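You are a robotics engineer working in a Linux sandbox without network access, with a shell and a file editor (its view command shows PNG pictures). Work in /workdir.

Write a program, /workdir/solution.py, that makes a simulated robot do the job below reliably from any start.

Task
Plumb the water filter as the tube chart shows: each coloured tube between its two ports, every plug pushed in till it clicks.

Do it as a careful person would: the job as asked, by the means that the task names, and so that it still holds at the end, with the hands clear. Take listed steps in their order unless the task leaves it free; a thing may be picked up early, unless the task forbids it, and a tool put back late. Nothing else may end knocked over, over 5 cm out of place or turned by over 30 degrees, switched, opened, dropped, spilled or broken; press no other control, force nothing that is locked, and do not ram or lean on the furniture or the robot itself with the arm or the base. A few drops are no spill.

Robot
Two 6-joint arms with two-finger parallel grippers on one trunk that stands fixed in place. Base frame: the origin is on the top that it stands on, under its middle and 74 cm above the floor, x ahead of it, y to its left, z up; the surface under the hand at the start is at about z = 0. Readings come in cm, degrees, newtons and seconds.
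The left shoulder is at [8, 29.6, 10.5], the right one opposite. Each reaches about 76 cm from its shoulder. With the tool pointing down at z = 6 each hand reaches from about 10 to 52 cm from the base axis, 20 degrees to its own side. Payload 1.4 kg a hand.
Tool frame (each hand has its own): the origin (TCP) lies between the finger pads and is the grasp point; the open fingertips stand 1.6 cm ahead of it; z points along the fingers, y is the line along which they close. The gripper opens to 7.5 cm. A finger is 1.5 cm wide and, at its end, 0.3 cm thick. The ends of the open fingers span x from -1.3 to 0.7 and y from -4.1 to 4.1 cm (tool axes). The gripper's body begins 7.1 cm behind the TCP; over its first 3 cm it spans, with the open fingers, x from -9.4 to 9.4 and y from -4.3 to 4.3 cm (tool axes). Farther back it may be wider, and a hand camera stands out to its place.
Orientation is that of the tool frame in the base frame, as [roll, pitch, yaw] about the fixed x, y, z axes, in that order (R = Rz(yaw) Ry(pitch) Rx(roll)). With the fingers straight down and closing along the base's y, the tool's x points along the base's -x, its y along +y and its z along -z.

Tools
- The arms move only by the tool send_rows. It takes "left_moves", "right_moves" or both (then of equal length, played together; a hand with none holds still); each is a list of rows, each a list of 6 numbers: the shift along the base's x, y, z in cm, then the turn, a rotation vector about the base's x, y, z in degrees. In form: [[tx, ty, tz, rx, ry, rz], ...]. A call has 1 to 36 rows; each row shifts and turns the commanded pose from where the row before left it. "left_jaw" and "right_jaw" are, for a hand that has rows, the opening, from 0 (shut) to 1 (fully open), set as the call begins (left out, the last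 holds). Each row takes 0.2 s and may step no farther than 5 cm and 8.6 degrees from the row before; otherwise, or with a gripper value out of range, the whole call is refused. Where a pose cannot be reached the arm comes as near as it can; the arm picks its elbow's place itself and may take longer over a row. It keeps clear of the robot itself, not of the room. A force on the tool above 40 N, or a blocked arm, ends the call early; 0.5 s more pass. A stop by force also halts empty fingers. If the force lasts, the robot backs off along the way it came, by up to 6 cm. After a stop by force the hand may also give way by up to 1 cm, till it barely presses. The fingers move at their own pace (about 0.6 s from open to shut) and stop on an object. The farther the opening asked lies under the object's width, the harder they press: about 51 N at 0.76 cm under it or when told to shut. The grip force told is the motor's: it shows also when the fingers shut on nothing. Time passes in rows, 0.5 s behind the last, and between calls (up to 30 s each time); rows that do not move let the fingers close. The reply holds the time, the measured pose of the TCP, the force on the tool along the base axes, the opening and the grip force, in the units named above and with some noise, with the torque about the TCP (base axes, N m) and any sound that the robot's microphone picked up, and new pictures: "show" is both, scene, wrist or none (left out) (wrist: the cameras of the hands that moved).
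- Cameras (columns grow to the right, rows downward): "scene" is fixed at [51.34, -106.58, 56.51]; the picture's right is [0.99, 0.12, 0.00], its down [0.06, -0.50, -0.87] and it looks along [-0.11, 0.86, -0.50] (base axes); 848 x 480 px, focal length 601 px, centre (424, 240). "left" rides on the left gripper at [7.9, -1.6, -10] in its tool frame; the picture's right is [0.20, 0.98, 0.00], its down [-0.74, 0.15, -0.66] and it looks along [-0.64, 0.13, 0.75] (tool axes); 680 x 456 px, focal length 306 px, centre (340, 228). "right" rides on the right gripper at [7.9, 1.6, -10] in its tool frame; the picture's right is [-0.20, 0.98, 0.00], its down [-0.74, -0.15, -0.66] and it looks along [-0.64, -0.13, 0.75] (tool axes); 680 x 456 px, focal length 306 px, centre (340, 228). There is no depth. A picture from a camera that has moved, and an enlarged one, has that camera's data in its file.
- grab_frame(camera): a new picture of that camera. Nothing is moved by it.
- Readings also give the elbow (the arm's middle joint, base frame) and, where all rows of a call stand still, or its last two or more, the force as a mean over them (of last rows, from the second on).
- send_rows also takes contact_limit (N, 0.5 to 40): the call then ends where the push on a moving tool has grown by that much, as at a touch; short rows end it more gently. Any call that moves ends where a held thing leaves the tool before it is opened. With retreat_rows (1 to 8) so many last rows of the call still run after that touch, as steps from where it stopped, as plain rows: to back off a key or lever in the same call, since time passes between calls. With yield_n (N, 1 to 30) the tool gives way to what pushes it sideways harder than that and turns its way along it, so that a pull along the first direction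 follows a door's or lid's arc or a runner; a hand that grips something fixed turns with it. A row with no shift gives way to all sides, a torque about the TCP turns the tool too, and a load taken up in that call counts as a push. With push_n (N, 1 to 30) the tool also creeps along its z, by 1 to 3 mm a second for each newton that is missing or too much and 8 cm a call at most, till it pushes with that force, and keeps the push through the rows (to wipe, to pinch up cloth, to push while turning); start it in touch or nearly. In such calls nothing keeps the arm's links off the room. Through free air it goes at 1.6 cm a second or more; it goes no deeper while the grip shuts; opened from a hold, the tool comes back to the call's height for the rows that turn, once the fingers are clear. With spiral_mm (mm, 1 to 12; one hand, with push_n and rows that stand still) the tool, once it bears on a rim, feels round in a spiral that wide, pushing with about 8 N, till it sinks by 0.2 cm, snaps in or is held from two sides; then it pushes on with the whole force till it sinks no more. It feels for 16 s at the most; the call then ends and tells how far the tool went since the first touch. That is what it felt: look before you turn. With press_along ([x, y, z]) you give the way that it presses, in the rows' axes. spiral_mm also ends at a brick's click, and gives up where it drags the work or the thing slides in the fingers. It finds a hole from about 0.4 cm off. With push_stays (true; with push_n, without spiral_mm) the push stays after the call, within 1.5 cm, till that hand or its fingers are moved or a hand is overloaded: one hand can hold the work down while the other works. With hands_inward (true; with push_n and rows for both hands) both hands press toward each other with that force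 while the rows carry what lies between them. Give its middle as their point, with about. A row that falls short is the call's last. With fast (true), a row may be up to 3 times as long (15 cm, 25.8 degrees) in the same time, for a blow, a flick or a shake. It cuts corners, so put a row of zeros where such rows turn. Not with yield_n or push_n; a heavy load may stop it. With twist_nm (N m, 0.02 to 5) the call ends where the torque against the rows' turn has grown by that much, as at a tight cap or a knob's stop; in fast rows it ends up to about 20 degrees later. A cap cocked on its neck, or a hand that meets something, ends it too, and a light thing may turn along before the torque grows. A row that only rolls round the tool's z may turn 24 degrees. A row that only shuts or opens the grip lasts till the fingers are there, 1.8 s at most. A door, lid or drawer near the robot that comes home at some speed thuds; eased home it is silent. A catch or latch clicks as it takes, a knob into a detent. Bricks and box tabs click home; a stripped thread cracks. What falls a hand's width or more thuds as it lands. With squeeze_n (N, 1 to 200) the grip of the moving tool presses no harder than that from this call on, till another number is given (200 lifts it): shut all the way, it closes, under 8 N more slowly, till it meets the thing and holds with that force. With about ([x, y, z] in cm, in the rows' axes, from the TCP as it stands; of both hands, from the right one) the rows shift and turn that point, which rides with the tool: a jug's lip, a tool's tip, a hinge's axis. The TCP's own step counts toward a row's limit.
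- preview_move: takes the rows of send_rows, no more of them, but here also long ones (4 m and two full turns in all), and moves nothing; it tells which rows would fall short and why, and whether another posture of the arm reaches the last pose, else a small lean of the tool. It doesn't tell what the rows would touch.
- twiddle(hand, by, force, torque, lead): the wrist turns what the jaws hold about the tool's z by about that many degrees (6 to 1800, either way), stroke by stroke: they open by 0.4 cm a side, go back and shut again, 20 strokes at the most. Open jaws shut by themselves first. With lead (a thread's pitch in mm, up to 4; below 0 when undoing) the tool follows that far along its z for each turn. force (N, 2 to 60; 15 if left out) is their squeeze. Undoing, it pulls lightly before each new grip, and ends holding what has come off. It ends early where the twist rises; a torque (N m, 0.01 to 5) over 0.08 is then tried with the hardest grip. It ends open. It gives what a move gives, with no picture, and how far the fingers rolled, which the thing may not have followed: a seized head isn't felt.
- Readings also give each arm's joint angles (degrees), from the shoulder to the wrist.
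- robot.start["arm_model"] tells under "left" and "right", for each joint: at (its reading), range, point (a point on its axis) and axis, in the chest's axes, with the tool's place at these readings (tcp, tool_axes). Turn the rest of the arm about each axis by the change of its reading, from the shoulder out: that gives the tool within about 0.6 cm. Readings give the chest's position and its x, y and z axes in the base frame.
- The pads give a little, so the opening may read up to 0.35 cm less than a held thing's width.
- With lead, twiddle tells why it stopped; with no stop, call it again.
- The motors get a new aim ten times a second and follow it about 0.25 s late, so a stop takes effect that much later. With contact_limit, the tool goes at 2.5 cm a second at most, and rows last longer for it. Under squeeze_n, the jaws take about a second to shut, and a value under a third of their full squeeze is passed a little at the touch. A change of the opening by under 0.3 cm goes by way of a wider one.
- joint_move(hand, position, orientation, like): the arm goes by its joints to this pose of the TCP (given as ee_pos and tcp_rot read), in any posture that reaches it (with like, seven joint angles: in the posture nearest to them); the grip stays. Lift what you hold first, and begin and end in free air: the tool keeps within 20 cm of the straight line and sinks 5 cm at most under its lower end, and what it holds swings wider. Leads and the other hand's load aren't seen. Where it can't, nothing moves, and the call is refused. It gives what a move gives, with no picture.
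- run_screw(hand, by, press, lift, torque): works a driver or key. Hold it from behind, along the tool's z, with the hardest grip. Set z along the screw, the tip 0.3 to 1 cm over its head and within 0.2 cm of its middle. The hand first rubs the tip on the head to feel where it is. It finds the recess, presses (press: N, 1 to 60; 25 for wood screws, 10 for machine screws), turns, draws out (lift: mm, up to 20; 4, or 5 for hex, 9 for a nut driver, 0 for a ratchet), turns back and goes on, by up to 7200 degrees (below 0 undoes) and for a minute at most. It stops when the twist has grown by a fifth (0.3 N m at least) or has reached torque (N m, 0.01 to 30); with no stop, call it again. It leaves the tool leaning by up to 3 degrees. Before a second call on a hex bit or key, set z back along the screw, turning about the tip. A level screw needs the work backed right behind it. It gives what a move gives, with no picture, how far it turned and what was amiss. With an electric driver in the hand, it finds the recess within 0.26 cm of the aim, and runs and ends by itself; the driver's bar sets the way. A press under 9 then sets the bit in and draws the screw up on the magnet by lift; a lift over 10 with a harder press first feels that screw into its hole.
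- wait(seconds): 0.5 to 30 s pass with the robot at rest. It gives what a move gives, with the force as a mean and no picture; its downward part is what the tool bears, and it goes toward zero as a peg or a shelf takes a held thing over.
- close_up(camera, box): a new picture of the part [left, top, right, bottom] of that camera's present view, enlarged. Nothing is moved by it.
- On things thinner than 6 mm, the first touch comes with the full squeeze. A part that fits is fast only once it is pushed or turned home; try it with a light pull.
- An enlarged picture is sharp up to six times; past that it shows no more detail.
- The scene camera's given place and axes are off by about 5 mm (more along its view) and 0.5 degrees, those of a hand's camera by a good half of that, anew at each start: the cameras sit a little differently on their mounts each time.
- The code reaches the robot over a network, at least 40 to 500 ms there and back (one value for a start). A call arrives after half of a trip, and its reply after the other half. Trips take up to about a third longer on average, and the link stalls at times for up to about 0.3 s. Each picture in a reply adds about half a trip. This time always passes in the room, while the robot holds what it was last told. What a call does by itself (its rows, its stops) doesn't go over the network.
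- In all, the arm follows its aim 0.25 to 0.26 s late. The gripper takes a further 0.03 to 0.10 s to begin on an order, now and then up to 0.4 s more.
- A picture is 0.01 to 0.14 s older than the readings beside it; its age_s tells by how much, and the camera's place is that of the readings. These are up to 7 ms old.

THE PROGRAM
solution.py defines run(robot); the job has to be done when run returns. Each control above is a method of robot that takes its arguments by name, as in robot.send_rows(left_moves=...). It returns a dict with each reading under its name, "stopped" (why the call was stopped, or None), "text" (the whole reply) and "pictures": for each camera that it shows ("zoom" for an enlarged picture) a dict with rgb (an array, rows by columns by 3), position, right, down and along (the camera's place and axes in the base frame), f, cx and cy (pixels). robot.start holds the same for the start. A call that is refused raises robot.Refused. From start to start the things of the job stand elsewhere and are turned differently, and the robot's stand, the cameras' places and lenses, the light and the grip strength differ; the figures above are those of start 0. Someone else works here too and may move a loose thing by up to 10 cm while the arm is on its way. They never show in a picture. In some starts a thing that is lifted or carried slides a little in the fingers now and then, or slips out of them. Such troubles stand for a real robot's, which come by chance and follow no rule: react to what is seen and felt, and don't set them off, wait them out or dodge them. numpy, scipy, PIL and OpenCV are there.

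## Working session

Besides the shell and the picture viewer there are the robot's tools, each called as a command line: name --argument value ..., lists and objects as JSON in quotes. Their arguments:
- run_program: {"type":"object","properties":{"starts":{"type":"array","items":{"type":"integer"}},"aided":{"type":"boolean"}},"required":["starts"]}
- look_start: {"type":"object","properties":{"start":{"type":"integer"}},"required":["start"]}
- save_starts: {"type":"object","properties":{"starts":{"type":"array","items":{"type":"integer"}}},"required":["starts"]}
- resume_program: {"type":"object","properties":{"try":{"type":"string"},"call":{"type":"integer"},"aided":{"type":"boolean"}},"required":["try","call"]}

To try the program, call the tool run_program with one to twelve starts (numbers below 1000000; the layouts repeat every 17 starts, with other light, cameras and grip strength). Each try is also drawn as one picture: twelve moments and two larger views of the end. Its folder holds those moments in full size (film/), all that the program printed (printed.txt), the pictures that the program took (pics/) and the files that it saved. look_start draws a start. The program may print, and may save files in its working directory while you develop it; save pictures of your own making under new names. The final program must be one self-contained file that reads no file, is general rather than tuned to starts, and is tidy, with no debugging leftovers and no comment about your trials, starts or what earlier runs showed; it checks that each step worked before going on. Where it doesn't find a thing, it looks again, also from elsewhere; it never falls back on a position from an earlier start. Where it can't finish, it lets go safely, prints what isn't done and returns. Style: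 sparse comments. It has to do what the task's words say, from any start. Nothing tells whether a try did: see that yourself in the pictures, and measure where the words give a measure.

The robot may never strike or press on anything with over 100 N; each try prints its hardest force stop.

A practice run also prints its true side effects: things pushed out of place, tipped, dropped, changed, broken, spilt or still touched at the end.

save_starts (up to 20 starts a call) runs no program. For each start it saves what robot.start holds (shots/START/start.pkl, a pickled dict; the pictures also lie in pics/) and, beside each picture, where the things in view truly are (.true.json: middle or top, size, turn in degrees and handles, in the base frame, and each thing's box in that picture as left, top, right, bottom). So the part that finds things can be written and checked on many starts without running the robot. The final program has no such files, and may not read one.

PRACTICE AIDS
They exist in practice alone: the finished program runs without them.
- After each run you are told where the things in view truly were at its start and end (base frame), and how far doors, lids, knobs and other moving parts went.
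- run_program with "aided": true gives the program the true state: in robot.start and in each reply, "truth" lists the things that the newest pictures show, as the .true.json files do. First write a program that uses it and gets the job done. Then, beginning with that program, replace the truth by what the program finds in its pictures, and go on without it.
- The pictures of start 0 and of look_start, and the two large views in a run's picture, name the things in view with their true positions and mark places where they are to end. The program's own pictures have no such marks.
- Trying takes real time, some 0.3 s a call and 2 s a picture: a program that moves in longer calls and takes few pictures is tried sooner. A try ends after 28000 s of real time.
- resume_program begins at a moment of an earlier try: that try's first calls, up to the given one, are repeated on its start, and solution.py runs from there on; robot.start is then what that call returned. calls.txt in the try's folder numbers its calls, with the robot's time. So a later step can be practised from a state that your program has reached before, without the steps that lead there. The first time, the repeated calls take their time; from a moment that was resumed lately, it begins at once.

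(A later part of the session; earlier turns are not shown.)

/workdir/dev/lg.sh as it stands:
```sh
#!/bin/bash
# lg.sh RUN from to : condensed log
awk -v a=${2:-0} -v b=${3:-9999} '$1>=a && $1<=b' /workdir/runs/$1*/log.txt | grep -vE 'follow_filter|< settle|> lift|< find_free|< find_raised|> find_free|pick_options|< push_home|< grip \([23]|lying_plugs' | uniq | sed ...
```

```bash
cd /workdir/dev; W=170 ./lg.sh 026_start26 17 100 | grep -v "depth\|< travel"; echo; W=170 ./lg.sh 026_start19 290 320| grep -v "< travel" | head -20;
```

```text
 18 69 < first_ports = {1:(2.79 0 330.00) -1:(2.62 11 330.00)} 
 18 69 > take (red ([60.38 -34.58 0.75] [-0.91 0.42 0. ] 0.98) 120.00 0.00 0.00 (([58.25 -38.21 0.75] [-0.86 0.52 0. ] 0.98)))
 20 80 confirm ([60.39 -34.33 0.75] [-0.91 0.41 0. ] [0.64]) | [58.9, -37.4, 0.8] y-101 t85 [61.0, -33.8, 0.7] y-115 t90
 23 86 < grip (0) = 1.34 
 24 88 > lay_down (red [31.31 -37.7 1.91])
 29 101 == step red [] cpu 42 real 239
 31 104 > take (red ([28.68 -41.43 0.75] [-0.67 0.74 0. ] 0.92) 90.00 0.00 0.00 (([32.02 -38.34 0.75] [-0.76 0.65 0. ] 0.91)))
 33 108 confirm ([28.65 -41.42 0.75] [-0.67 0.74 0. ] [0.92]) | [29.2, -40.6, 0.8] y-119 t87 [32.4, -37.5, 0.7] y-132 t90
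 36 113 < grip (0) = 1.31 
 37 115 ! stopped in row 9 (right hand): the held thing left the tool; the commanded pose is now the measured one [] F [0.5, -0.1, 0.8] at [29.63, -41.58, 12.81]
 37 115 x lift the hand was stopped
 37 115 > let_go (red)
 38 117 == step red [] cpu 44 real 264
 40 119 < first_ports = {1:(2.79 0 330.00) -1:(2.62 11 330.00)} 
 40 119 > take (red ([28.08 -41.28 0.75] [-0.65 0.76 0. ] 0.98) 90.00 0.00 0.00 (([31.72 -37.87 0.75] [-0.68 0.73 0. ] 0.97)))
 42 128 confirm ([28.18 -41.24 0.75] [-0.64 0.77 0. ] [0.9]) | [28.8, -40.7, 0.8] y-122 t88 [32.4, -37.3, 0.7] y-137 t90
 45 132 < grip (0) = 1.32 
 46 135 > lay_down (red [24.94 -48.41 1.88])
 51 147 == step red [] cpu 51 real 327
 53 150 > take (red ([20.57 -45.81 0.75] [-0.39 -0.92 0. ] 0.87) -41.00 0.00 0.00 (([24.98 -48.12 0.75] [-0.47 -0.88 0. ] 0.97)))
 55 159 confirm ([20.52 -45.72 0.75] [-0.38 -0.93 0. ] [0.28]) | [25.7, -48.2, 0.9] y14 t74 [21.4, -45.9, 0.7] y-19 t88
 60 166 < grip (0) = 1.31 
 62 176 > seat (red 0 330.00 (3.50 3.90))
 63 176 < sight_hole (red 0) = [18.42 -9.42 6.1 ] off [-0.17 -0.02 -0. ] 
 64 176 < held_plug = (([0.05 0.05 1.65] [-0.46 -0.02 0.89]) 0.62) from [-0.1 0. 1.44] th -40.3 -> -27.7 [24.6, -11.5, 9.9] y106 t11 [20.8, -12.8, 11.7] y106 t0 
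 73 193 ! ['heard: snap'] F [0.1, 2.9, 18.2] at [19.43, -10.15, 8.62]
 77 200 == step red [(0)] cpu 56 real 483
 77 200 > find_raised (red [[22.68 -8.07 5. ]] 7)
 81 206 < raised_plugs = (([22.1 -7.96 5.74] [-0.17 -0.1 -0.98] 0.74)) [22.8, -7.5, 5.2] y108 t10 [19.3, -9.0, 6.9] y107 t0 
 81 206 second_grasp (1.83 -30.00 280.00 330.00)
 81 206 > take_hanging (red ([22.1 -7.96 5.74] [-0.17 -0.1 -0.98] 0.74) -30.00 280.00)
 83 212 confirm ([21.91 -7.82 5.76] [-0.17 -0.1 -0.98] [0.52]) | [22.8, -7.5, 5.2] y108 t10 [19.3, -9.0, 6.9] y107 t0
 86 219 < grip (0) = 0.00 
 86 219 x take_hanging the fingers missed its plug
 86 219 > let_go (red)
 88 222 == step red [(0)] cpu 60 real 563
 88 222 > find_raised (red [[22.1 -7.96 5.74]] 7)
 92 229 < raised_plugs = (([21.7 -7.96 5.16] [0.38 0.24 -0.9 ] 0.42) ([20.54 -7.85 7.43] [-0.05 -0.27 -0.96] 0.33)) [22.9, -7.3, 4.9] y113 t12 [19.3, -9.0, 6.9] y107 t0 
 94 237 < raised_plugs = (([22.18 -7.67 5.38] [-0.2 -0.11 -0.97] 0.63) ([20.96 -6.4 6.97] [-0.18 -0.12 -0.98] 0.52)) [22.8, -7.2, 5.0] y115 t11 [19.3, -9.0, 6.9] y107 t0 
 94 237 second_grasp (1.27 -20.00 260.00 340.00)
 94 237 > take_hanging (red ([22.18 -7.67 5.38] [-0.2 -0.11 -0.97] 0.63) -20.00 260.00)
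 96 247 confirm ([22.23 -8.03 5.41] [-0.2 -0.11 -0.97] [0.4]) | [23.0, -7.6, 5.2] y107 t11 [19.3, -9.0, 6.9] y107 t0

 290 734 confirm ([17.03 1.74 0.75] [-0.1 -1. 0. ] [0.92]) | [17.5, 0.9, 0.8] y168 t90 [22.7, 0.4, 0.8] y0 t90
 293 739 < grip (0) = 1.35 
 294 742 > lay_down (green [22.94 -55.06 1.89])
 300 765 == step green [] cpu 146 real 1620
 302 767 > take (green ([22.41 -55.42 0.75] [0.98 0.19 0. ] 0.88) -41.00 0.00 0.00 (([21.74 -51.15 0.75] [0.99 0.11 0. ] 0.86)))
 304 776 confirm ([22.44 -55.42 0.75] [0.98 0.19 0. ] [0.52]) | [22.9, -55.7, 0.8] y-84 t90 [22.3, -51.5, 0.8] y100 t90
 308 782 < grip (0) = 1.31 
 310 793 > seat (green 3 330.00 (3.50 3.90))
 311 793 < sight_hole (green 3) = [25.1 -28.22 6.1 ] off [0. 0.1 0. ] 
 312 793 < held_plug = (([-0.55 -0.01 1.75] [-0.66 0.02 0.75]) 1.45) from [-0.2 0. 1.53] th -41.0 -> -41.3 [23.0, -32.7, 11.8] y-121 t2 [26.6, -34.6, 9.6] y-121 t10 
 312 793 x seat its plug is too far askew in the fingers
 312 793 > let_go (green)
```

View /workdir/runs/026_start26/film.png

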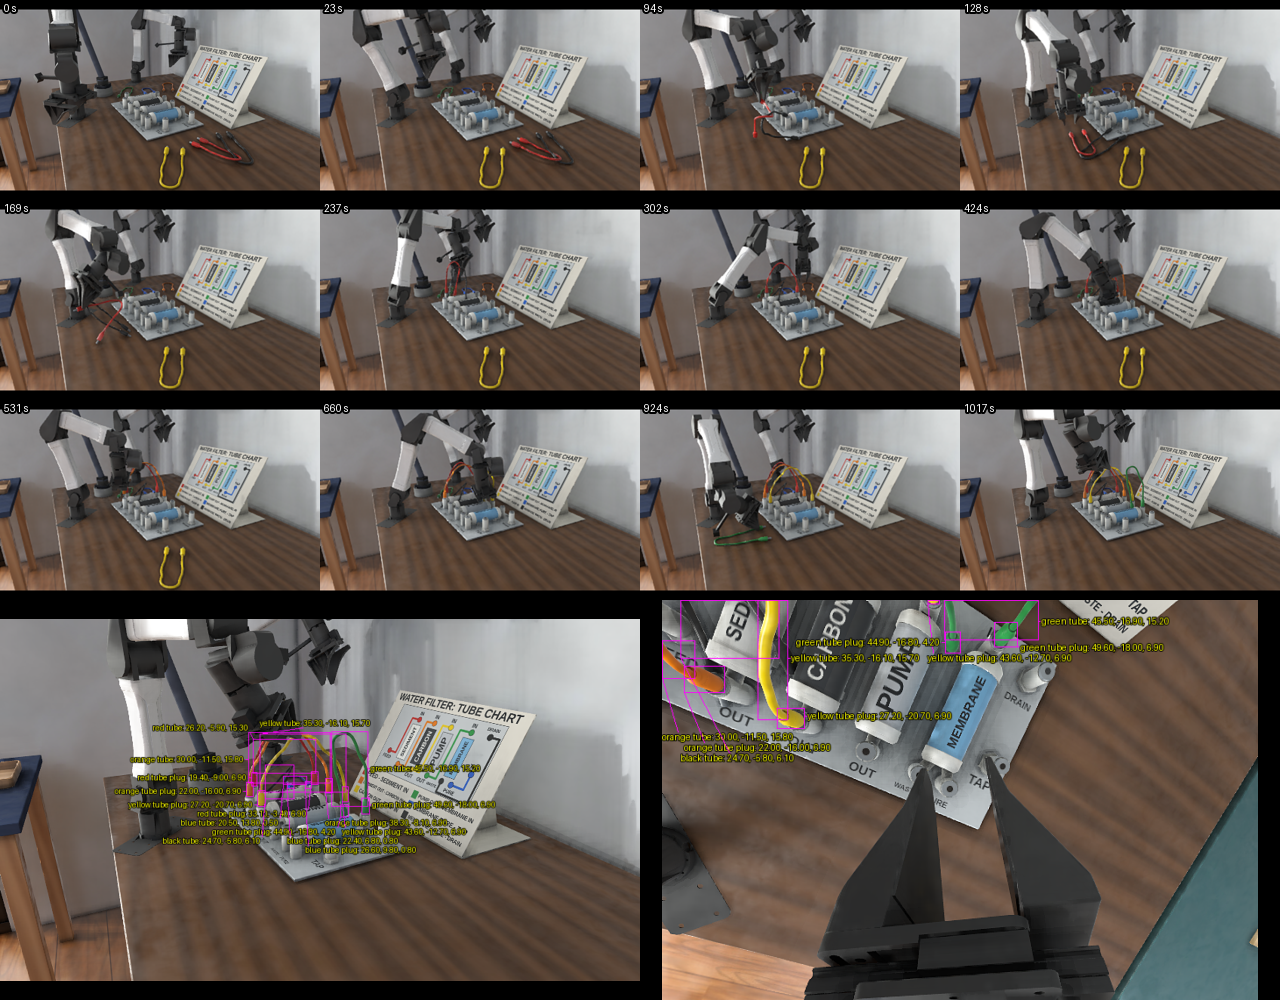

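```bash
cd /workdir; wc -l parts/*.py; cat parts/p1*.py parts/p3*.py
```

```text
  192 parts/p1_geometry.py
  282 parts/p2_calibration.py
  197 parts/p3_room.py
  161 parts/p4_arm.py
  296 parts/p5_sight.py
  307 parts/p6_plan.py
  464 parts/p7_job.py
 1899 total
"""Plumbs the water filter as its tube chart shows.

The right arm calibrates itself on the filter's ports. For each tube it then picks one plug
at a slant (turning the tube on the table first if need be), pushes it into its port, and
takes the other plug, which hangs beside it, to the second port. Units: cm, degrees, newtons.
"""
import copy

import cv2
import numpy as np
from scipy import ndimage
from scipy.optimize import least_squares
from scipy.sparse.csgraph import dijkstra
from scipy.spatial import ConvexHull
from scipy.spatial.transform import Rotation

UP = np.array([0., 0., 1.])

# The arms
SHOULDER = {'left': np.array([6., 30., 10.5]), 'right': np.array([6., -30., 10.5])}
UPPER, FORE, FORE_ANGLE = 26.4, np.hypot(24.5, 6.0), np.degrees(np.arctan2(6.0, 24.5))
WRIST, TOOL_X, TOOL_Z = 7.4, 4.4, 16.63
Q_LOW = np.array([-140., -70, 24, -88, 2, -118])
Q_HIGH = np.array([140., 118, 175, 88, 178, 118])
STIFFNESS = np.array([80., 80, 80, 10, 10, 10])  # N m per radian
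JAW = 7.5
PARKED = np.array([-5., -22, 88, 85, 90, 0])

# The filter, in its own frame: origin under its middle, x away from the labels' reader
PORT_TOP = 6.1
PORTS = {
    'FEED': (-5.02, 17.73), 'SEDIMENT OUT': (-8.5, 11.16), 'CARBON OUT': (-8.5, 4.16),
    'PUMP OUT': (-8.5, -2.84), 'WASTE': (-8.5, -8.93), 'PURE': (-8.5, -12.73),
    'TAP': (-3.5, -17.43), 'DRAIN': (8.5, -17.43), 'MEMBRANE IN': (8.5, -10.83),
    'PUMP IN': (8.5, -2.84), 'CARBON IN': (8.5, 4.16), 'SEDIMENT IN': (8.5, 11.16)}
PORT_NAMES = list(PORTS)
PORT_XYZ = np.array([(*PORTS[name], PORT_TOP) for name in PORT_NAMES])
BOARD_HALF = np.array([12.5, 20.5, 0.5])
CARTRIDGES = np.array([11.16, 4.16, -2.84, -10.83])
CARTRIDGE_HEIGHT, CARTRIDGE_RADIUS, CARTRIDGE_HALF, PORT_RADIUS = 3.3, 2.5, 6.5, 1.05

# A plug is given by the middle of its body and its axis toward the stem
PLUG_RADIUS, PLUG_FRONT, PLUG_TIP, PLUG_REAR = 0.75, 1.15, 2.65, -1.95
TUBE_RADIUS, U_WIDTH = 0.32, 5.2

# The chart, in its own frame: origin under the middle of its lower edge
CHART_HALF, CHART_HEIGHT, CHART_LEAN = 21.2, 30.2, 29.0


def unit(v):
    v = np.asarray(v, float)
    return v / np.maximum(np.linalg.norm(v, axis=-1, keepdims=True), 1e-12)


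def norm(v):
    return np.linalg.norm(v, axis=-1)


def heading(degrees):
    a = np.radians(degrees)
    return np.stack([np.cos(a), np.sin(a), np.zeros_like(a)], -1)


def azimuth(v):
    return np.degrees(np.arctan2(v[..., 1], v[..., 0]))


def angle(a, b):
    return np.degrees(np.arccos(np.clip((unit(a) * unit(b)).sum(-1), -1, 1)))


def wrap(degrees):
    return (degrees + 180) % 360 - 180


def turn(v):
    """Rotation matrices for rotation vectors."""
    v = np.asarray(v, float)
    return Rotation.from_rotvec(np.radians(v.reshape(-1, 3))).as_matrix().reshape(v.shape + (3,))


def turn_vector(R):
    return np.degrees(Rotation.from_matrix(R).as_rotvec())


def turn_onto(a, b):
    return turn(unit(np.cross(a, b)) * angle(a, b)[..., None])


def pose(R, p):
    R, p = np.asarray(R, float), np.asarray(p, float)
    T = np.zeros(np.broadcast_shapes(R.shape[:-2], p.shape[:-1]) + (4, 4))
    T[..., :3, :3], T[..., :3, 3], T[..., 3, 3] = R, p, 1
    return T


def nudge(v):
    return pose(turn(v[3:]), v[:3])


def flat_pose(x, y, yaw):
    return pose(turn([0, 0, yaw]), [x, y, 0])


def shifted(T, d):
    return pose(T[..., :3, :3], T[..., :3, 3] + d)


def inverse(T):
    R = np.swapaxes(T[..., :3, :3], -1, -2)
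    return pose(R, -(R @ T[..., :3, 3:])[..., 0])


def apply(T, points):
    """Points (k, 3) or one point, moved by one pose or by each of many."""
    points = np.asarray(points, float)
    moved = points @ np.swapaxes(T[..., :3, :3], -1, -2)
    return moved + (T[..., None, :3, 3] if T.ndim > 2 and points.ndim > 1 else T[..., :3, 3])


def grid(*axes):
    return [g.ravel() for g in np.meshgrid(*axes, indexing='ij')]


def links(hand, q):
    """Shoulder, elbow, forearm root, wrist and wrist centre, and the tool's pose."""
    q = np.radians(np.asarray(q, float))
    out = heading(np.degrees(q[..., 0]))
    side = np.cross(UP, out)

    def ray(a):
        return np.sin(a)[..., None] * out + np.cos(a)[..., None] * UP

    bend, pitch = q[..., 1] + q[..., 2], q[..., 1] + q[..., 2] + q[..., 3]
    shoulder = SHOULDER[hand] + 2 * out
    elbow = shoulder + UPPER * ray(q[..., 1])
    root = elbow + 6 * ray(bend - np.pi / 2)
    wrist = root + 24.5 * ray(bend)
    centre = wrist + WRIST * ray(pitch)
    s, c = np.sin(q[..., 4:5]), np.cos(q[..., 4:5])
    z = s * ray(pitch) + c * side
    x = np.cos(q[..., 5:6]) * ray(pitch + np.pi / 2) + np.sin(q[..., 5:6]) * (s * side - c * ray(pitch))
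    T = pose(np.stack([x, np.cross(z, x), z], -1), centre + TOOL_X * x + TOOL_Z * z)
    return (shoulder, elbow, root, wrist, centre, ray(pitch - np.pi / 2)), T


def forward(hand, q):
    return links(hand, q)[1]


def joints(hand, T):
    """Joint angles (elbow up, signs as on the right arm) for tool poses; nan where out of reach."""
    x, z = T[..., :3, 0], T[..., :3, 2]
    w = T[..., :3, 3] - TOOL_X * x - TOOL_Z * z - SHOULDER[hand]
    q1 = np.arctan2(w[..., 1], w[..., 0])
    c, s = np.cos(q1), np.sin(q1)
    z_out, z_side = c * z[..., 0] + s * z[..., 1], c * z[..., 1] - s * z[..., 0]
    x_out, x_side = c * x[..., 0] + s * x[..., 1], c * x[..., 1] - s * x[..., 0]
    pitch = np.arctan2(z_out, z[..., 2]) % (2 * np.pi)
    lean = np.arcsin(np.clip(z_side, -1, 1))
    along = np.sin(pitch) * x_out + np.cos(pitch) * x[..., 2]
    roll = np.arctan2(x_side * np.cos(lean) - along * np.sin(lean),
                      np.cos(pitch) * x_out - np.sin(pitch) * x[..., 2])
    r = np.hypot(w[..., 0], w[..., 1]) - 2 - WRIST * np.sin(pitch)
    h = w[..., 2] - WRIST * np.cos(pitch)
    with np.errstate(invalid='ignore'):
        bend = np.arccos((r * r + h * h - UPPER ** 2 - FORE ** 2) / (2 * UPPER * FORE))
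    q2 = np.arctan2(r, h) - np.arctan2(FORE * np.sin(bend), UPPER + FORE * np.cos(bend))
    q3 = bend + np.radians(FORE_ANGLE)
    return np.degrees(np.stack([q1, q2, q3, pitch - q2 - q3, np.pi / 2 - lean, roll], -1))


def sprung(q, point, wrench):
    """The right arm's aims at which its joints' springs bear a force and a torque (N cm) at a point of the tool."""
    here, moved = forward('right', q)[..., None, :, :], forward('right', q[..., None, :] + 0.01 * np.eye(6))
    twist = moved[..., :3, :3] @ np.swapaxes(here[..., :3, :3], -1, -2)
    motion = np.concatenate([apply(moved, point) - apply(here, point), twist[..., [2, 0, 1], [1, 2, 0]]], -1)
    return q - np.degrees(motion @ wrench / np.radians(1) / STIFFNESS)


def joint_room(q):
    return np.nan_to_num(np.minimum(q - Q_LOW, Q_HIGH - q), nan=-99).min(-1)


def tool_axes(axis, closing, theta):
    """The tool's axes when a plug along `axis` lies theta degrees from its z toward its x."""
    y = unit(closing - (closing * axis).sum(-1, keepdims=True) * axis)
    t = np.radians(theta)[..., None]
    z = np.cos(t) * axis - np.sin(t) * np.cross(y, axis)
    return np.stack([np.cross(y, z), np.broadcast_to(y, z.shape), z], -1)


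def finger_spheres(gap):
    """Spheres (x, y, z, radius, margin) that fill the two fingers, in the tool's axes."""
    spots = [(0.15, 1.25, 0.35), (0.35, 0.4, 0.4), (-0.8, 0.45, 0.4), (0.25, -0.7, 0.5), (-1.3, -0.7, 0.5)]
    spots += [(x, -2.0, 0.7) for x in (0.05, -1.1, -2.1)] + [(x, -3.7, 1.0) for x in (-0.2, -1.8, -3.4)]
    spots += [(x, -5.8, 1.3) for x in (-0.5, -2.5, -4.4, -6.2, -8.0)]
    return np.array([(x, side * (gap / 2 + r - 0.1), z, r, 0.4 * r - 0.14) for x, z, r in spots for side in (-1, 1)])


HAND = np.array([(x, y, -8.4, 1.6, 0.4) for x in (-0.6, -3.1, -5.5, -7.9) for y in (-3, -1, 1, 3)]
                + [(-8.8, y, -7.7, 0.7, 0.4) for y in np.linspace(-3.8, 3.8, 7)]
                + [(-8.6, y, -5.3, 0.7, 0.4) for y in np.linspace(-3, 3, 6)]
                + [(-4.4, 0, z, 3.2, 0.5) for z in (-11, -13.8, -16.6)]
                + [(x, 0.8, -12, 0.7, 0.2) for x in (0.5, 2, 3.5, 5, 6.5)] + [(8.6, 1.6, -11, 1.7, 0.2)])
MARKS = np.array([(0, 0, 1), (8.6, 1.6, -11), (-9, 0, -6)])  # the fingertips, the camera and the heel


def body_spheres(hand, q, tool, gap):
    """Centres, radii and margins of spheres that fill the hand and the arm."""
    (shoulder, elbow, root, wrist, centre, outward), _ = links(hand, q)
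    fixed = np.concatenate([finger_spheres(gap), HAND])
    arm = [centre - 6.4 * outward, centre - 3.2 * outward, (wrist + centre) / 2 - 4 * outward, elbow, root]
    arm += [wrist + k * (root - wrist) for k in (0, 0.2, 0.4, 0.6, 0.8)]
    arm += [elbow + k * (shoulder - elbow) for k in (0.2, 0.4)]
    return (np.concatenate([apply(tool, fixed[:, :3]), np.stack(arm, -2)], -2),
            np.r_[fixed[:, 3], [3.3] * len(arm)], np.r_[fixed[:, 4], [0.8] * len(arm)])


def own_room(q, centres, radii):
    """How far the right hand keeps from its own upper arm and foot."""
    shoulder, elbow = links('right', q)[0][:2]
    hand, upper = centres[:, :-9], (elbow - shoulder)[:, None]
    t = np.clip(((hand - shoulder[:, None]) * upper).sum(-1) / UPPER ** 2, 0, 1)
    return (np.minimum(norm(hand - shoulder[:, None] - t[..., None] * upper) - 3.5,
                       np.maximum(norm(hand[..., :2] - SHOULDER['right'][:2]) - 5.5, hand[..., 2] - 14)) - radii[:-9]).min(1)


def rod_distance(points, parts):
    """Each point's distance from the nearest rod."""
    points, parts = np.asarray(points, np.float32), np.asarray(parts, np.float32)
    a, d = parts[:, :3], parts[:, 3:6] - parts[:, :3]
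    length = np.maximum((d * d).sum(1), 1e-6)
    along = points @ d.T - (a * d).sum(1)
    t = np.clip(along / length, 0, 1)
    square = (points * points).sum(1)[:, None] - 2 * points @ a.T + (a * a).sum(1) + t * (t * length - 2 * along)
    return (np.sqrt(np.maximum(square, 0)) - parts[:, 6]).min(1)


def cylinder_distance(radial, axial):
    return np.hypot(np.maximum(radial, 0), np.maximum(axial, 0)) + np.minimum(np.maximum(radial, axial), 0)


def rods(line, radius):
    """A polyline as rows of (start, end, radius)."""
    line = np.asarray(line, float)
    return np.c_[line[:-1], line[1:], np.broadcast_to(radius, len(line) - 1)]


class Room:
    """What the right arm has to keep clear of."""

    def __init__(self, cal, parked):
        self.cal, self.chart = cal, None
        centres, radii, _ = body_spheres('left', parked, forward('left', parked), 0)
        keep = radii > 1.5
        self.robot = np.concatenate([
            np.c_[centres, centres, radii + 1][keep][12:], rods([(0, 0, 0), (0, 0, 4)], 9),
            rods([(0, 0, 8), (-18, 0, 70)], 6.5), rods([(6, 30, 0), (6, 30, 22)], 6),
            *[rods([(x, y - 8.5, -1), (x, y + 8.5, -1)], 2.6) for x in (4, 7.5) for y in (-30, 30)]])
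        self.tubes, self.plugged, self.table = {}, set(), None
        self.mishaps = []  # poses of the tool at which something went wrong

    def across(self, bearing):
        """Directions that are given from the filter's x."""
        return heading(bearing + azimuth(self.cal.board[:3, 0]))

    def filter_rods(self):
        board = self.cal.board
        parts = [rods(apply(board, [(x, y, 0), (x, y, PORT_TOP - 1.1)]), 1.15) for x, y in PORTS.values()]
        parts += [rods(apply(board, [(-4.9, y, CARTRIDGE_HEIGHT), (4.9, y, CARTRIDGE_HEIGHT)]), 2.4) for y in CARTRIDGES]
        parts += [rods(apply(board, PORT_XYZ[k] + [[0, 0, 0], [0, 0, 2.2]]), 0.85) for k in self.plugged]
        return np.concatenate(parts)

    def span_table(self):
        """Takes the table to reach at least as far as the things that stand and lie on it."""
        corners = [apply(self.cal.board, np.stack(grid([-12.5, 12.5], [-20.5, 20.5], [0]), 1)),
                   apply(self.chart, np.stack(grid([0, 10], [-CHART_HALF, CHART_HALF], [0]), 1)),
                   [(2, -40, 0), (2, 40, 0), (-4, 0, 0)], *[v[:, :3] for v in self.tubes.values()]]
        self.table = ConvexHull(np.concatenate(corners)[:, :2]).equations

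    def overhang(self, points):
        return (points[..., :2] @ self.table[:, :2].T + self.table[:, 2]).max(-1)

    def firm_distance(self, points, table=True):
        """How far each point is from the nearest firm thing."""
        flat = points.reshape(-1, 3)
        local = apply(inverse(self.cal.board), flat)
        x, y, z = local.T
        ports = np.hypot(x[:, None] - PORT_XYZ[:, 0], y[:, None] - PORT_XYZ[:, 1])
        crest = np.hypot(abs(y[:, None] - CARTRIDGES).min(1), z - CARTRIDGE_HEIGHT)
        out = np.min([rod_distance(flat, self.robot), (abs(local) - BOARD_HALF).max(1), z + 99 * (not table),
                      cylinder_distance(crest - CARTRIDGE_RADIUS, abs(x) - CARTRIDGE_HALF),
                      cylinder_distance(ports.min(1) - PORT_RADIUS, z - PORT_TOP),
                      cylinder_distance(ports[:, list(self.plugged)].min(1, initial=99) - PLUG_RADIUS, z - PORT_TOP - 3)], 0)
        if self.chart is not None:
            x, y, z = apply(inverse(self.chart), flat).T
            lean = np.radians(CHART_LEAN)
            face = z * np.sin(lean) - x * np.cos(lean)
            top = z - CHART_HEIGHT * np.cos(lean)
            out = np.minimum(out, np.maximum(np.maximum(face, top), abs(y) - CHART_HALF) - 0.5)
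            out = np.minimum(out, 14 - x)
        return out.reshape(points.shape[:-1])

    def tube_distance(self, points, ignore=()):
        parts = [v for name, v in self.tubes.items() if name not in ignore]
        if not parts:
            return np.full(points.shape[:-1], 99.0)
        return rod_distance(points.reshape(-1, 3), np.concatenate(parts)).reshape(points.shape[:-1])

    def distance(self, points, ignore=()):
        """How far each point is from all that stands or lies on the table."""
        return np.minimum(self.firm_distance(points, False), self.tube_distance(points, ignore))

    def clearances(self, q, gap, ignore=(), load=None):
        """The least room, beyond the margins, to firm things and to tubes in each of the postures q."""
        q = np.atleast_2d(q)
        out = np.full((len(q), 2), -9.0)
        valid = np.isfinite(q).all(1)
        for part in np.array_split(np.flatnonzero(valid), 1 + valid.sum() // 20) if valid.any() else ():
            tool = self.cal.tool(q[part])
            centres, radii, margins = body_spheres('right', q[part], tool, gap)
            out[part, 0] = np.minimum((self.firm_distance(centres) - radii - margins).min(1), own_room(q[part], centres, radii))
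            out[part, 1] = (self.tube_distance(centres, ignore) - radii - margins).min(1)
            if load is not None:
                out[part, 1] = np.minimum(out[part, 1], self.distance(load(tool), ignore).min(1) - 1)
        return out

    def clearance(self, q, gap, ignore=(), load=None):
        return self.clearances(q, gap, ignore, load).min(1)

    def waypoints(self, ends, count):
        """Postures over the two ends of a way, and others scattered between and above them."""
        up, back = grid([5., 11, 18], [0., 7])
        tools = self.cal.tool(ends)[:, None]
        raised = self.cal.reading(shifted(tools, up[:, None] * UP - back[:, None] * tools[..., :3, 2] * [1, 1, 0]))
        rng = np.random.default_rng(count)
        mix = np.clip(rng.choice([0, 0.5, 1], (count, 1)) + rng.normal(0, 0.25, (count, 6)), 0, 1)
        scatter = rng.normal([0, -14, -8, 0, 0, 0], [12, 15, 15, 15, 15, 15], (count, 6)) * rng.uniform(0.6, 0.8 + count / 200, (count, 1))
        nodes = np.clip(np.r_[raised.reshape(-1, 6), ends[0] + mix * (ends[1] - ends[0]) + scatter], Q_LOW + 5, Q_HIGH - 5)
        return nodes[np.isfinite(nodes).all(1)]

    def route(self, start, goal, gap, load=None):
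        """Postures from start to goal, joined by free straight lines in the joints; or None."""
        ends = np.array([start, goal])
        least, places = self.clearance(ends, gap, (), load) - 0.3, apply(self.cal.tool(ends), MARKS)

        def free(q):
            away = norm(apply(self.cal.tool(q), MARKS)[:, None] - places).max(2)
            return self.clearance(q, gap, (), load) >= np.minimum(margin, (least + 0.1 * margin * np.maximum(away - 3, 0)).min(1))

        def joined(a, b):
            q = joint_line(a, b, 2.5)
            return all(free(q[k::4]).all() for k in (2, 0, 1, 3) if k < len(q))

        for margin, count in ((2.0, 140), (1.6, 300), (0.8, 360)):
            if joined(start, goal):
                return ends
            nodes = self.waypoints(ends, count)
            way = shortest_way(np.r_[ends, nodes[free(nodes)]], joined)
            if way is not None:
                return way
        return None


def shortest_way(nodes, joined):
    """From the first posture to the second by way of the others; only the steps that are wanted get tested."""
    cost, tried = norm((nodes[:, None] - nodes) * [1.3, 1.5, 1.5, 1, 1, 1]) + 12, set()
    for _ in range(400):
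        length, before = dijkstra(cost, indices=1, return_predecessors=True)
        if np.isinf(length[0]):
            break
        way = [0]
        while way[-1] != 1:
            way.append(before[way[-1]])
        for a, b in zip(way, way[1:]):
            if (a, b) not in tried and not joined(nodes[a], nodes[b]):
                cost[a, b] = cost[b, a] = 0
                break
            tried.add((a, b))
        else:
            return nodes[way]
    return None


def joint_line(a, b, step):
    return np.linspace(a, b, 2 + int(abs(b - a).max() / step))
```

```bash
cd /workdir; cat parts/p4*.py
```

```text
class Setback(Exception):
    """A step didn't work out."""


class Arm:
    """Moves the right arm by true poses and takes its pictures."""

    def __init__(self, robot):
        self.robot, self.state = robot, robot.start
        self.cal = Calibration('right', inverse(reading_pose(self.state, 'right'))
                               @ camera_pose(self.state['pictures']['right']))
        self.room = Room(self.cal, PARKED)
        self.clicks, self.aim = 0, None

    def posture(self, hand='right'):
        return joints(hand, reading_pose(self.state, hand))

    @property
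    def tool(self):
        return self.cal.tool(self.posture())

    @property
    def gap(self):
        return self.state['right_grip_width']

    @property
    def force(self):
        return self.state.get('right_mean force', self.state['right_wrist_force'])

    def send(self, poses, hand='right', start=None, rest=2, gap=None, **options):
        """Goes through these poses, given as they would be read; tells whether it was stopped."""
        poses = [reading_pose(self.state, hand) if start is None else start, *poses]
        rows = []
        for a, b in zip(poses, poses[1:]):
            step = np.r_[b[:3, 3] - a[:3, 3], turn_vector(b[:3, :3] @ a[:3, :3].T)]
            parts = 1 + int(max(norm(step[:3]) / 4.9, norm(step[3:]) / 8.5))
            rows += [(step / parts).tolist()] * parts
        rows += [[0.0] * 6] * rest
        if gap is not None:
            options[hand + '_jaw'] = gap / JAW
        for k in range(0, len(rows), 36):
            self.state = self.robot.send_rows(**{hand + '_moves': rows[k:k + 36]}, **options)
            self.clicks += any(line.startswith('heard') and 'snap' in line for line in self.state['text'].splitlines())
            if self.state['stopped']:
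                return True
        return False

    def follow(self, postures, hand='right', **options):
        poses = []
        for a, b in zip(postures, postures[1:]):
            T = forward(hand, np.linspace(a, b, 21))
            length = 20 * max(norm(np.diff(T[:, :3, 3], axis=0)).max() / 4.6,
                              norm(turn_vector(T[1:, :3, :3] @ np.swapaxes(T[:-1, :3, :3], 1, 2))).max() / 8.0)
            n = int(length) + 4
            speed = np.minimum(np.minimum(np.arange(1, n + 1), np.arange(n, 0, -1)), 3)
            poses.append(forward(hand, a + (np.cumsum(speed) / speed.sum())[:, None] * (b - a)))
        return self.send(np.concatenate(poses), hand, **options)

    def travel(self, goal, gap=None, load=None):
        """Goes to a posture on a free way."""
        width = self.gap if gap is None else max(gap, self.gap)
        way = self.room.route(self.posture(), goal, width, load)
        if way is None:
            raise Setback('no free way')
        if self.follow(way, gap=gap):
            raise Setback('the arm was stopped on its way')

    def slide(self, *goals, step=1.5, **options):
        """Goes straight through true poses."""
        lines = [pose_line(a, b, step)[1:] for a, b in zip((self.tool, *goals), goals)]
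        q = self.cal.reading(np.concatenate(lines))
        if joint_room(q).min() < -4:
            raise Setback('a pose is out of reach')
        if self.send(forward('right', q), **options):
            raise Setback('the hand was stopped')

    def settle(self, goal, point=(0, 0, 0), tries=4):
        """Works off what the soft joints leave over at a point of the tool."""
        for _ in range(tries):
            if norm((apply(self.tool, point) - apply(goal, point)) * [1, 1, 0.5]) < 0.1 or self.force[2] > 6:
                break
            self.slide(goal)

    def press(self, point, *stages):
        """Goes through stages (pose, downward push, rows), bearing with a point of the tool on a firm thing.

        The force comes from the joints' springs. Each call goes on from the aim of the one before;
        a first stage of no rows sets that aim.
        """
        aims = [self.aim]
        for T, force, rows in stages:
            aim = sprung(self.cal.reading(T), point, np.array([0, 0, force, 0, 0, 0]))
            aims = aims + list(np.linspace(aims[-1], aim, rows + 1)[1:]) if rows else [aim]
        self.aim, aims = aims[-1], forward('right', np.array(aims))
        if self.send(aims[1:], start=aims[0]):
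            raise Setback('the hand was stopped at a port')
        if 'out of reach' in self.state['text']:
            self.aim = sprung(self.posture(), np.zeros(3), np.r_[self.force, 100 * np.array(self.state['right_torque'])])

    def sink(self):
        """Lowers the hand straight down as far as it has room."""
        poses = shifted(self.tool, -np.arange(1, self.tool[2, 3])[:, None] * UP)
        q = self.cal.reading(poses)
        free = np.cumprod((self.room.clearance(q, self.gap) > 0.3) & (joint_room(q) > 0)).sum()
        if free:
            self.send(forward('right', q[1:free:2]), contact_limit=8)

    def back_off(self):
        """Takes a short step to where the hand has room."""
        here = self.tool
        steps = np.array([back * here[:3, k] + up * UP for k in (0, 2) for back in (0, -3, -6) for up in (0, 3, 6)]
                         + [back * unit(here[:3, 2] * [1, 1, 0]) + up * UP for back in (-4, -8) for up in (1, 4)])
        q = self.cal.reading(shifted(here, np.linspace(0.25, 1, 4)[:, None] * steps[:, None]))
        room = self.room.clearance(q.reshape(-1, 6), self.gap).reshape(-1, 4)
        rating = np.minimum(room[:, -1], 2) + np.minimum(room, 0).mean(1) - 0.05 * norm(steps)
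        best = np.where(joint_room(q).min(1) > -2, rating, -99).argmax()
        if best:
            self.send(forward('right', q[best]))

    def grip(self, gap, **options):
        self.send([], rest=3, gap=gap, **options)
        return self.gap

    def view(self, picture):
        q = joints('right', camera_pose(picture) @ inverse(self.cal.given_mount))
        view = View(picture, self.cal.tool(q) @ self.cal.mount, q, self.gap)
        hide_fingers(view, self.cal.tool(q))
        return view

    def look(self):
        return self.view(self.robot.grab_frame(camera='right')['pictures']['right'])

    def close_up(self, point, half):
        """An enlarged picture of what lies within `half` of a point."""
        lens = self.robot.start['pictures']['right']
        view = View(lens, self.tool @ self.cal.mount)
        rows = np.clip(half * view.f / norm(point - view.camera[:3, 3]), view.size[1] / 12, view.size[1] / 2)
        reach = rows * view.size / view.size[1]
        middle = np.clip(view.project(point), reach, view.size - reach)
        box = [int(round(k)) for k in np.r_[middle - reach, middle + reach]]
        return self.view(self.robot.close_up(camera='right', box=box)['pictures']['zoom'])


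def pose_line(a, b, step):
    shift, twist = b[:3, 3] - a[:3, 3], turn_vector(b[:3, :3] @ a[:3, :3].T)
    t = np.linspace(0, 1, 2 + int(max(norm(shift), norm(twist) / 3) / step))[:, None]
    return pose(turn(t * twist) @ a[:3, :3], a[:3, 3] + t * shift)


def hide_fingers(view, tool):
    half = view.gap / 2
    edge = [(0.55, 1.6, 0.25), (-0.3, 1.6, 0.25), (-1.3, 0.5, 0.45), (0.75, 0, 0.55)]
    root = [(0.75, -1.5, 1.1), (-2.3, -1.5, 1.1)]
    base = [(0.75, -5, 2.7), (0.75, -6.2, 2.8), (-9.2, -4.8, 2.7), (-9.2, -6.2, 2.8)]
    for side in (-1, 1):
        for outline in (edge + root, root + base):
            view.hide(apply(tool, [(x, side * (half + t * k), z) for x, z, t in outline for k in (0, 1)]), view.f / 200)
    wide = max(4.5, half + 2.9)
    view.hide(apply(tool, np.stack(grid([0.9, -9.2], [-wide, wide], [-6.0, -9.5]), 1)), view.f / 100)
```

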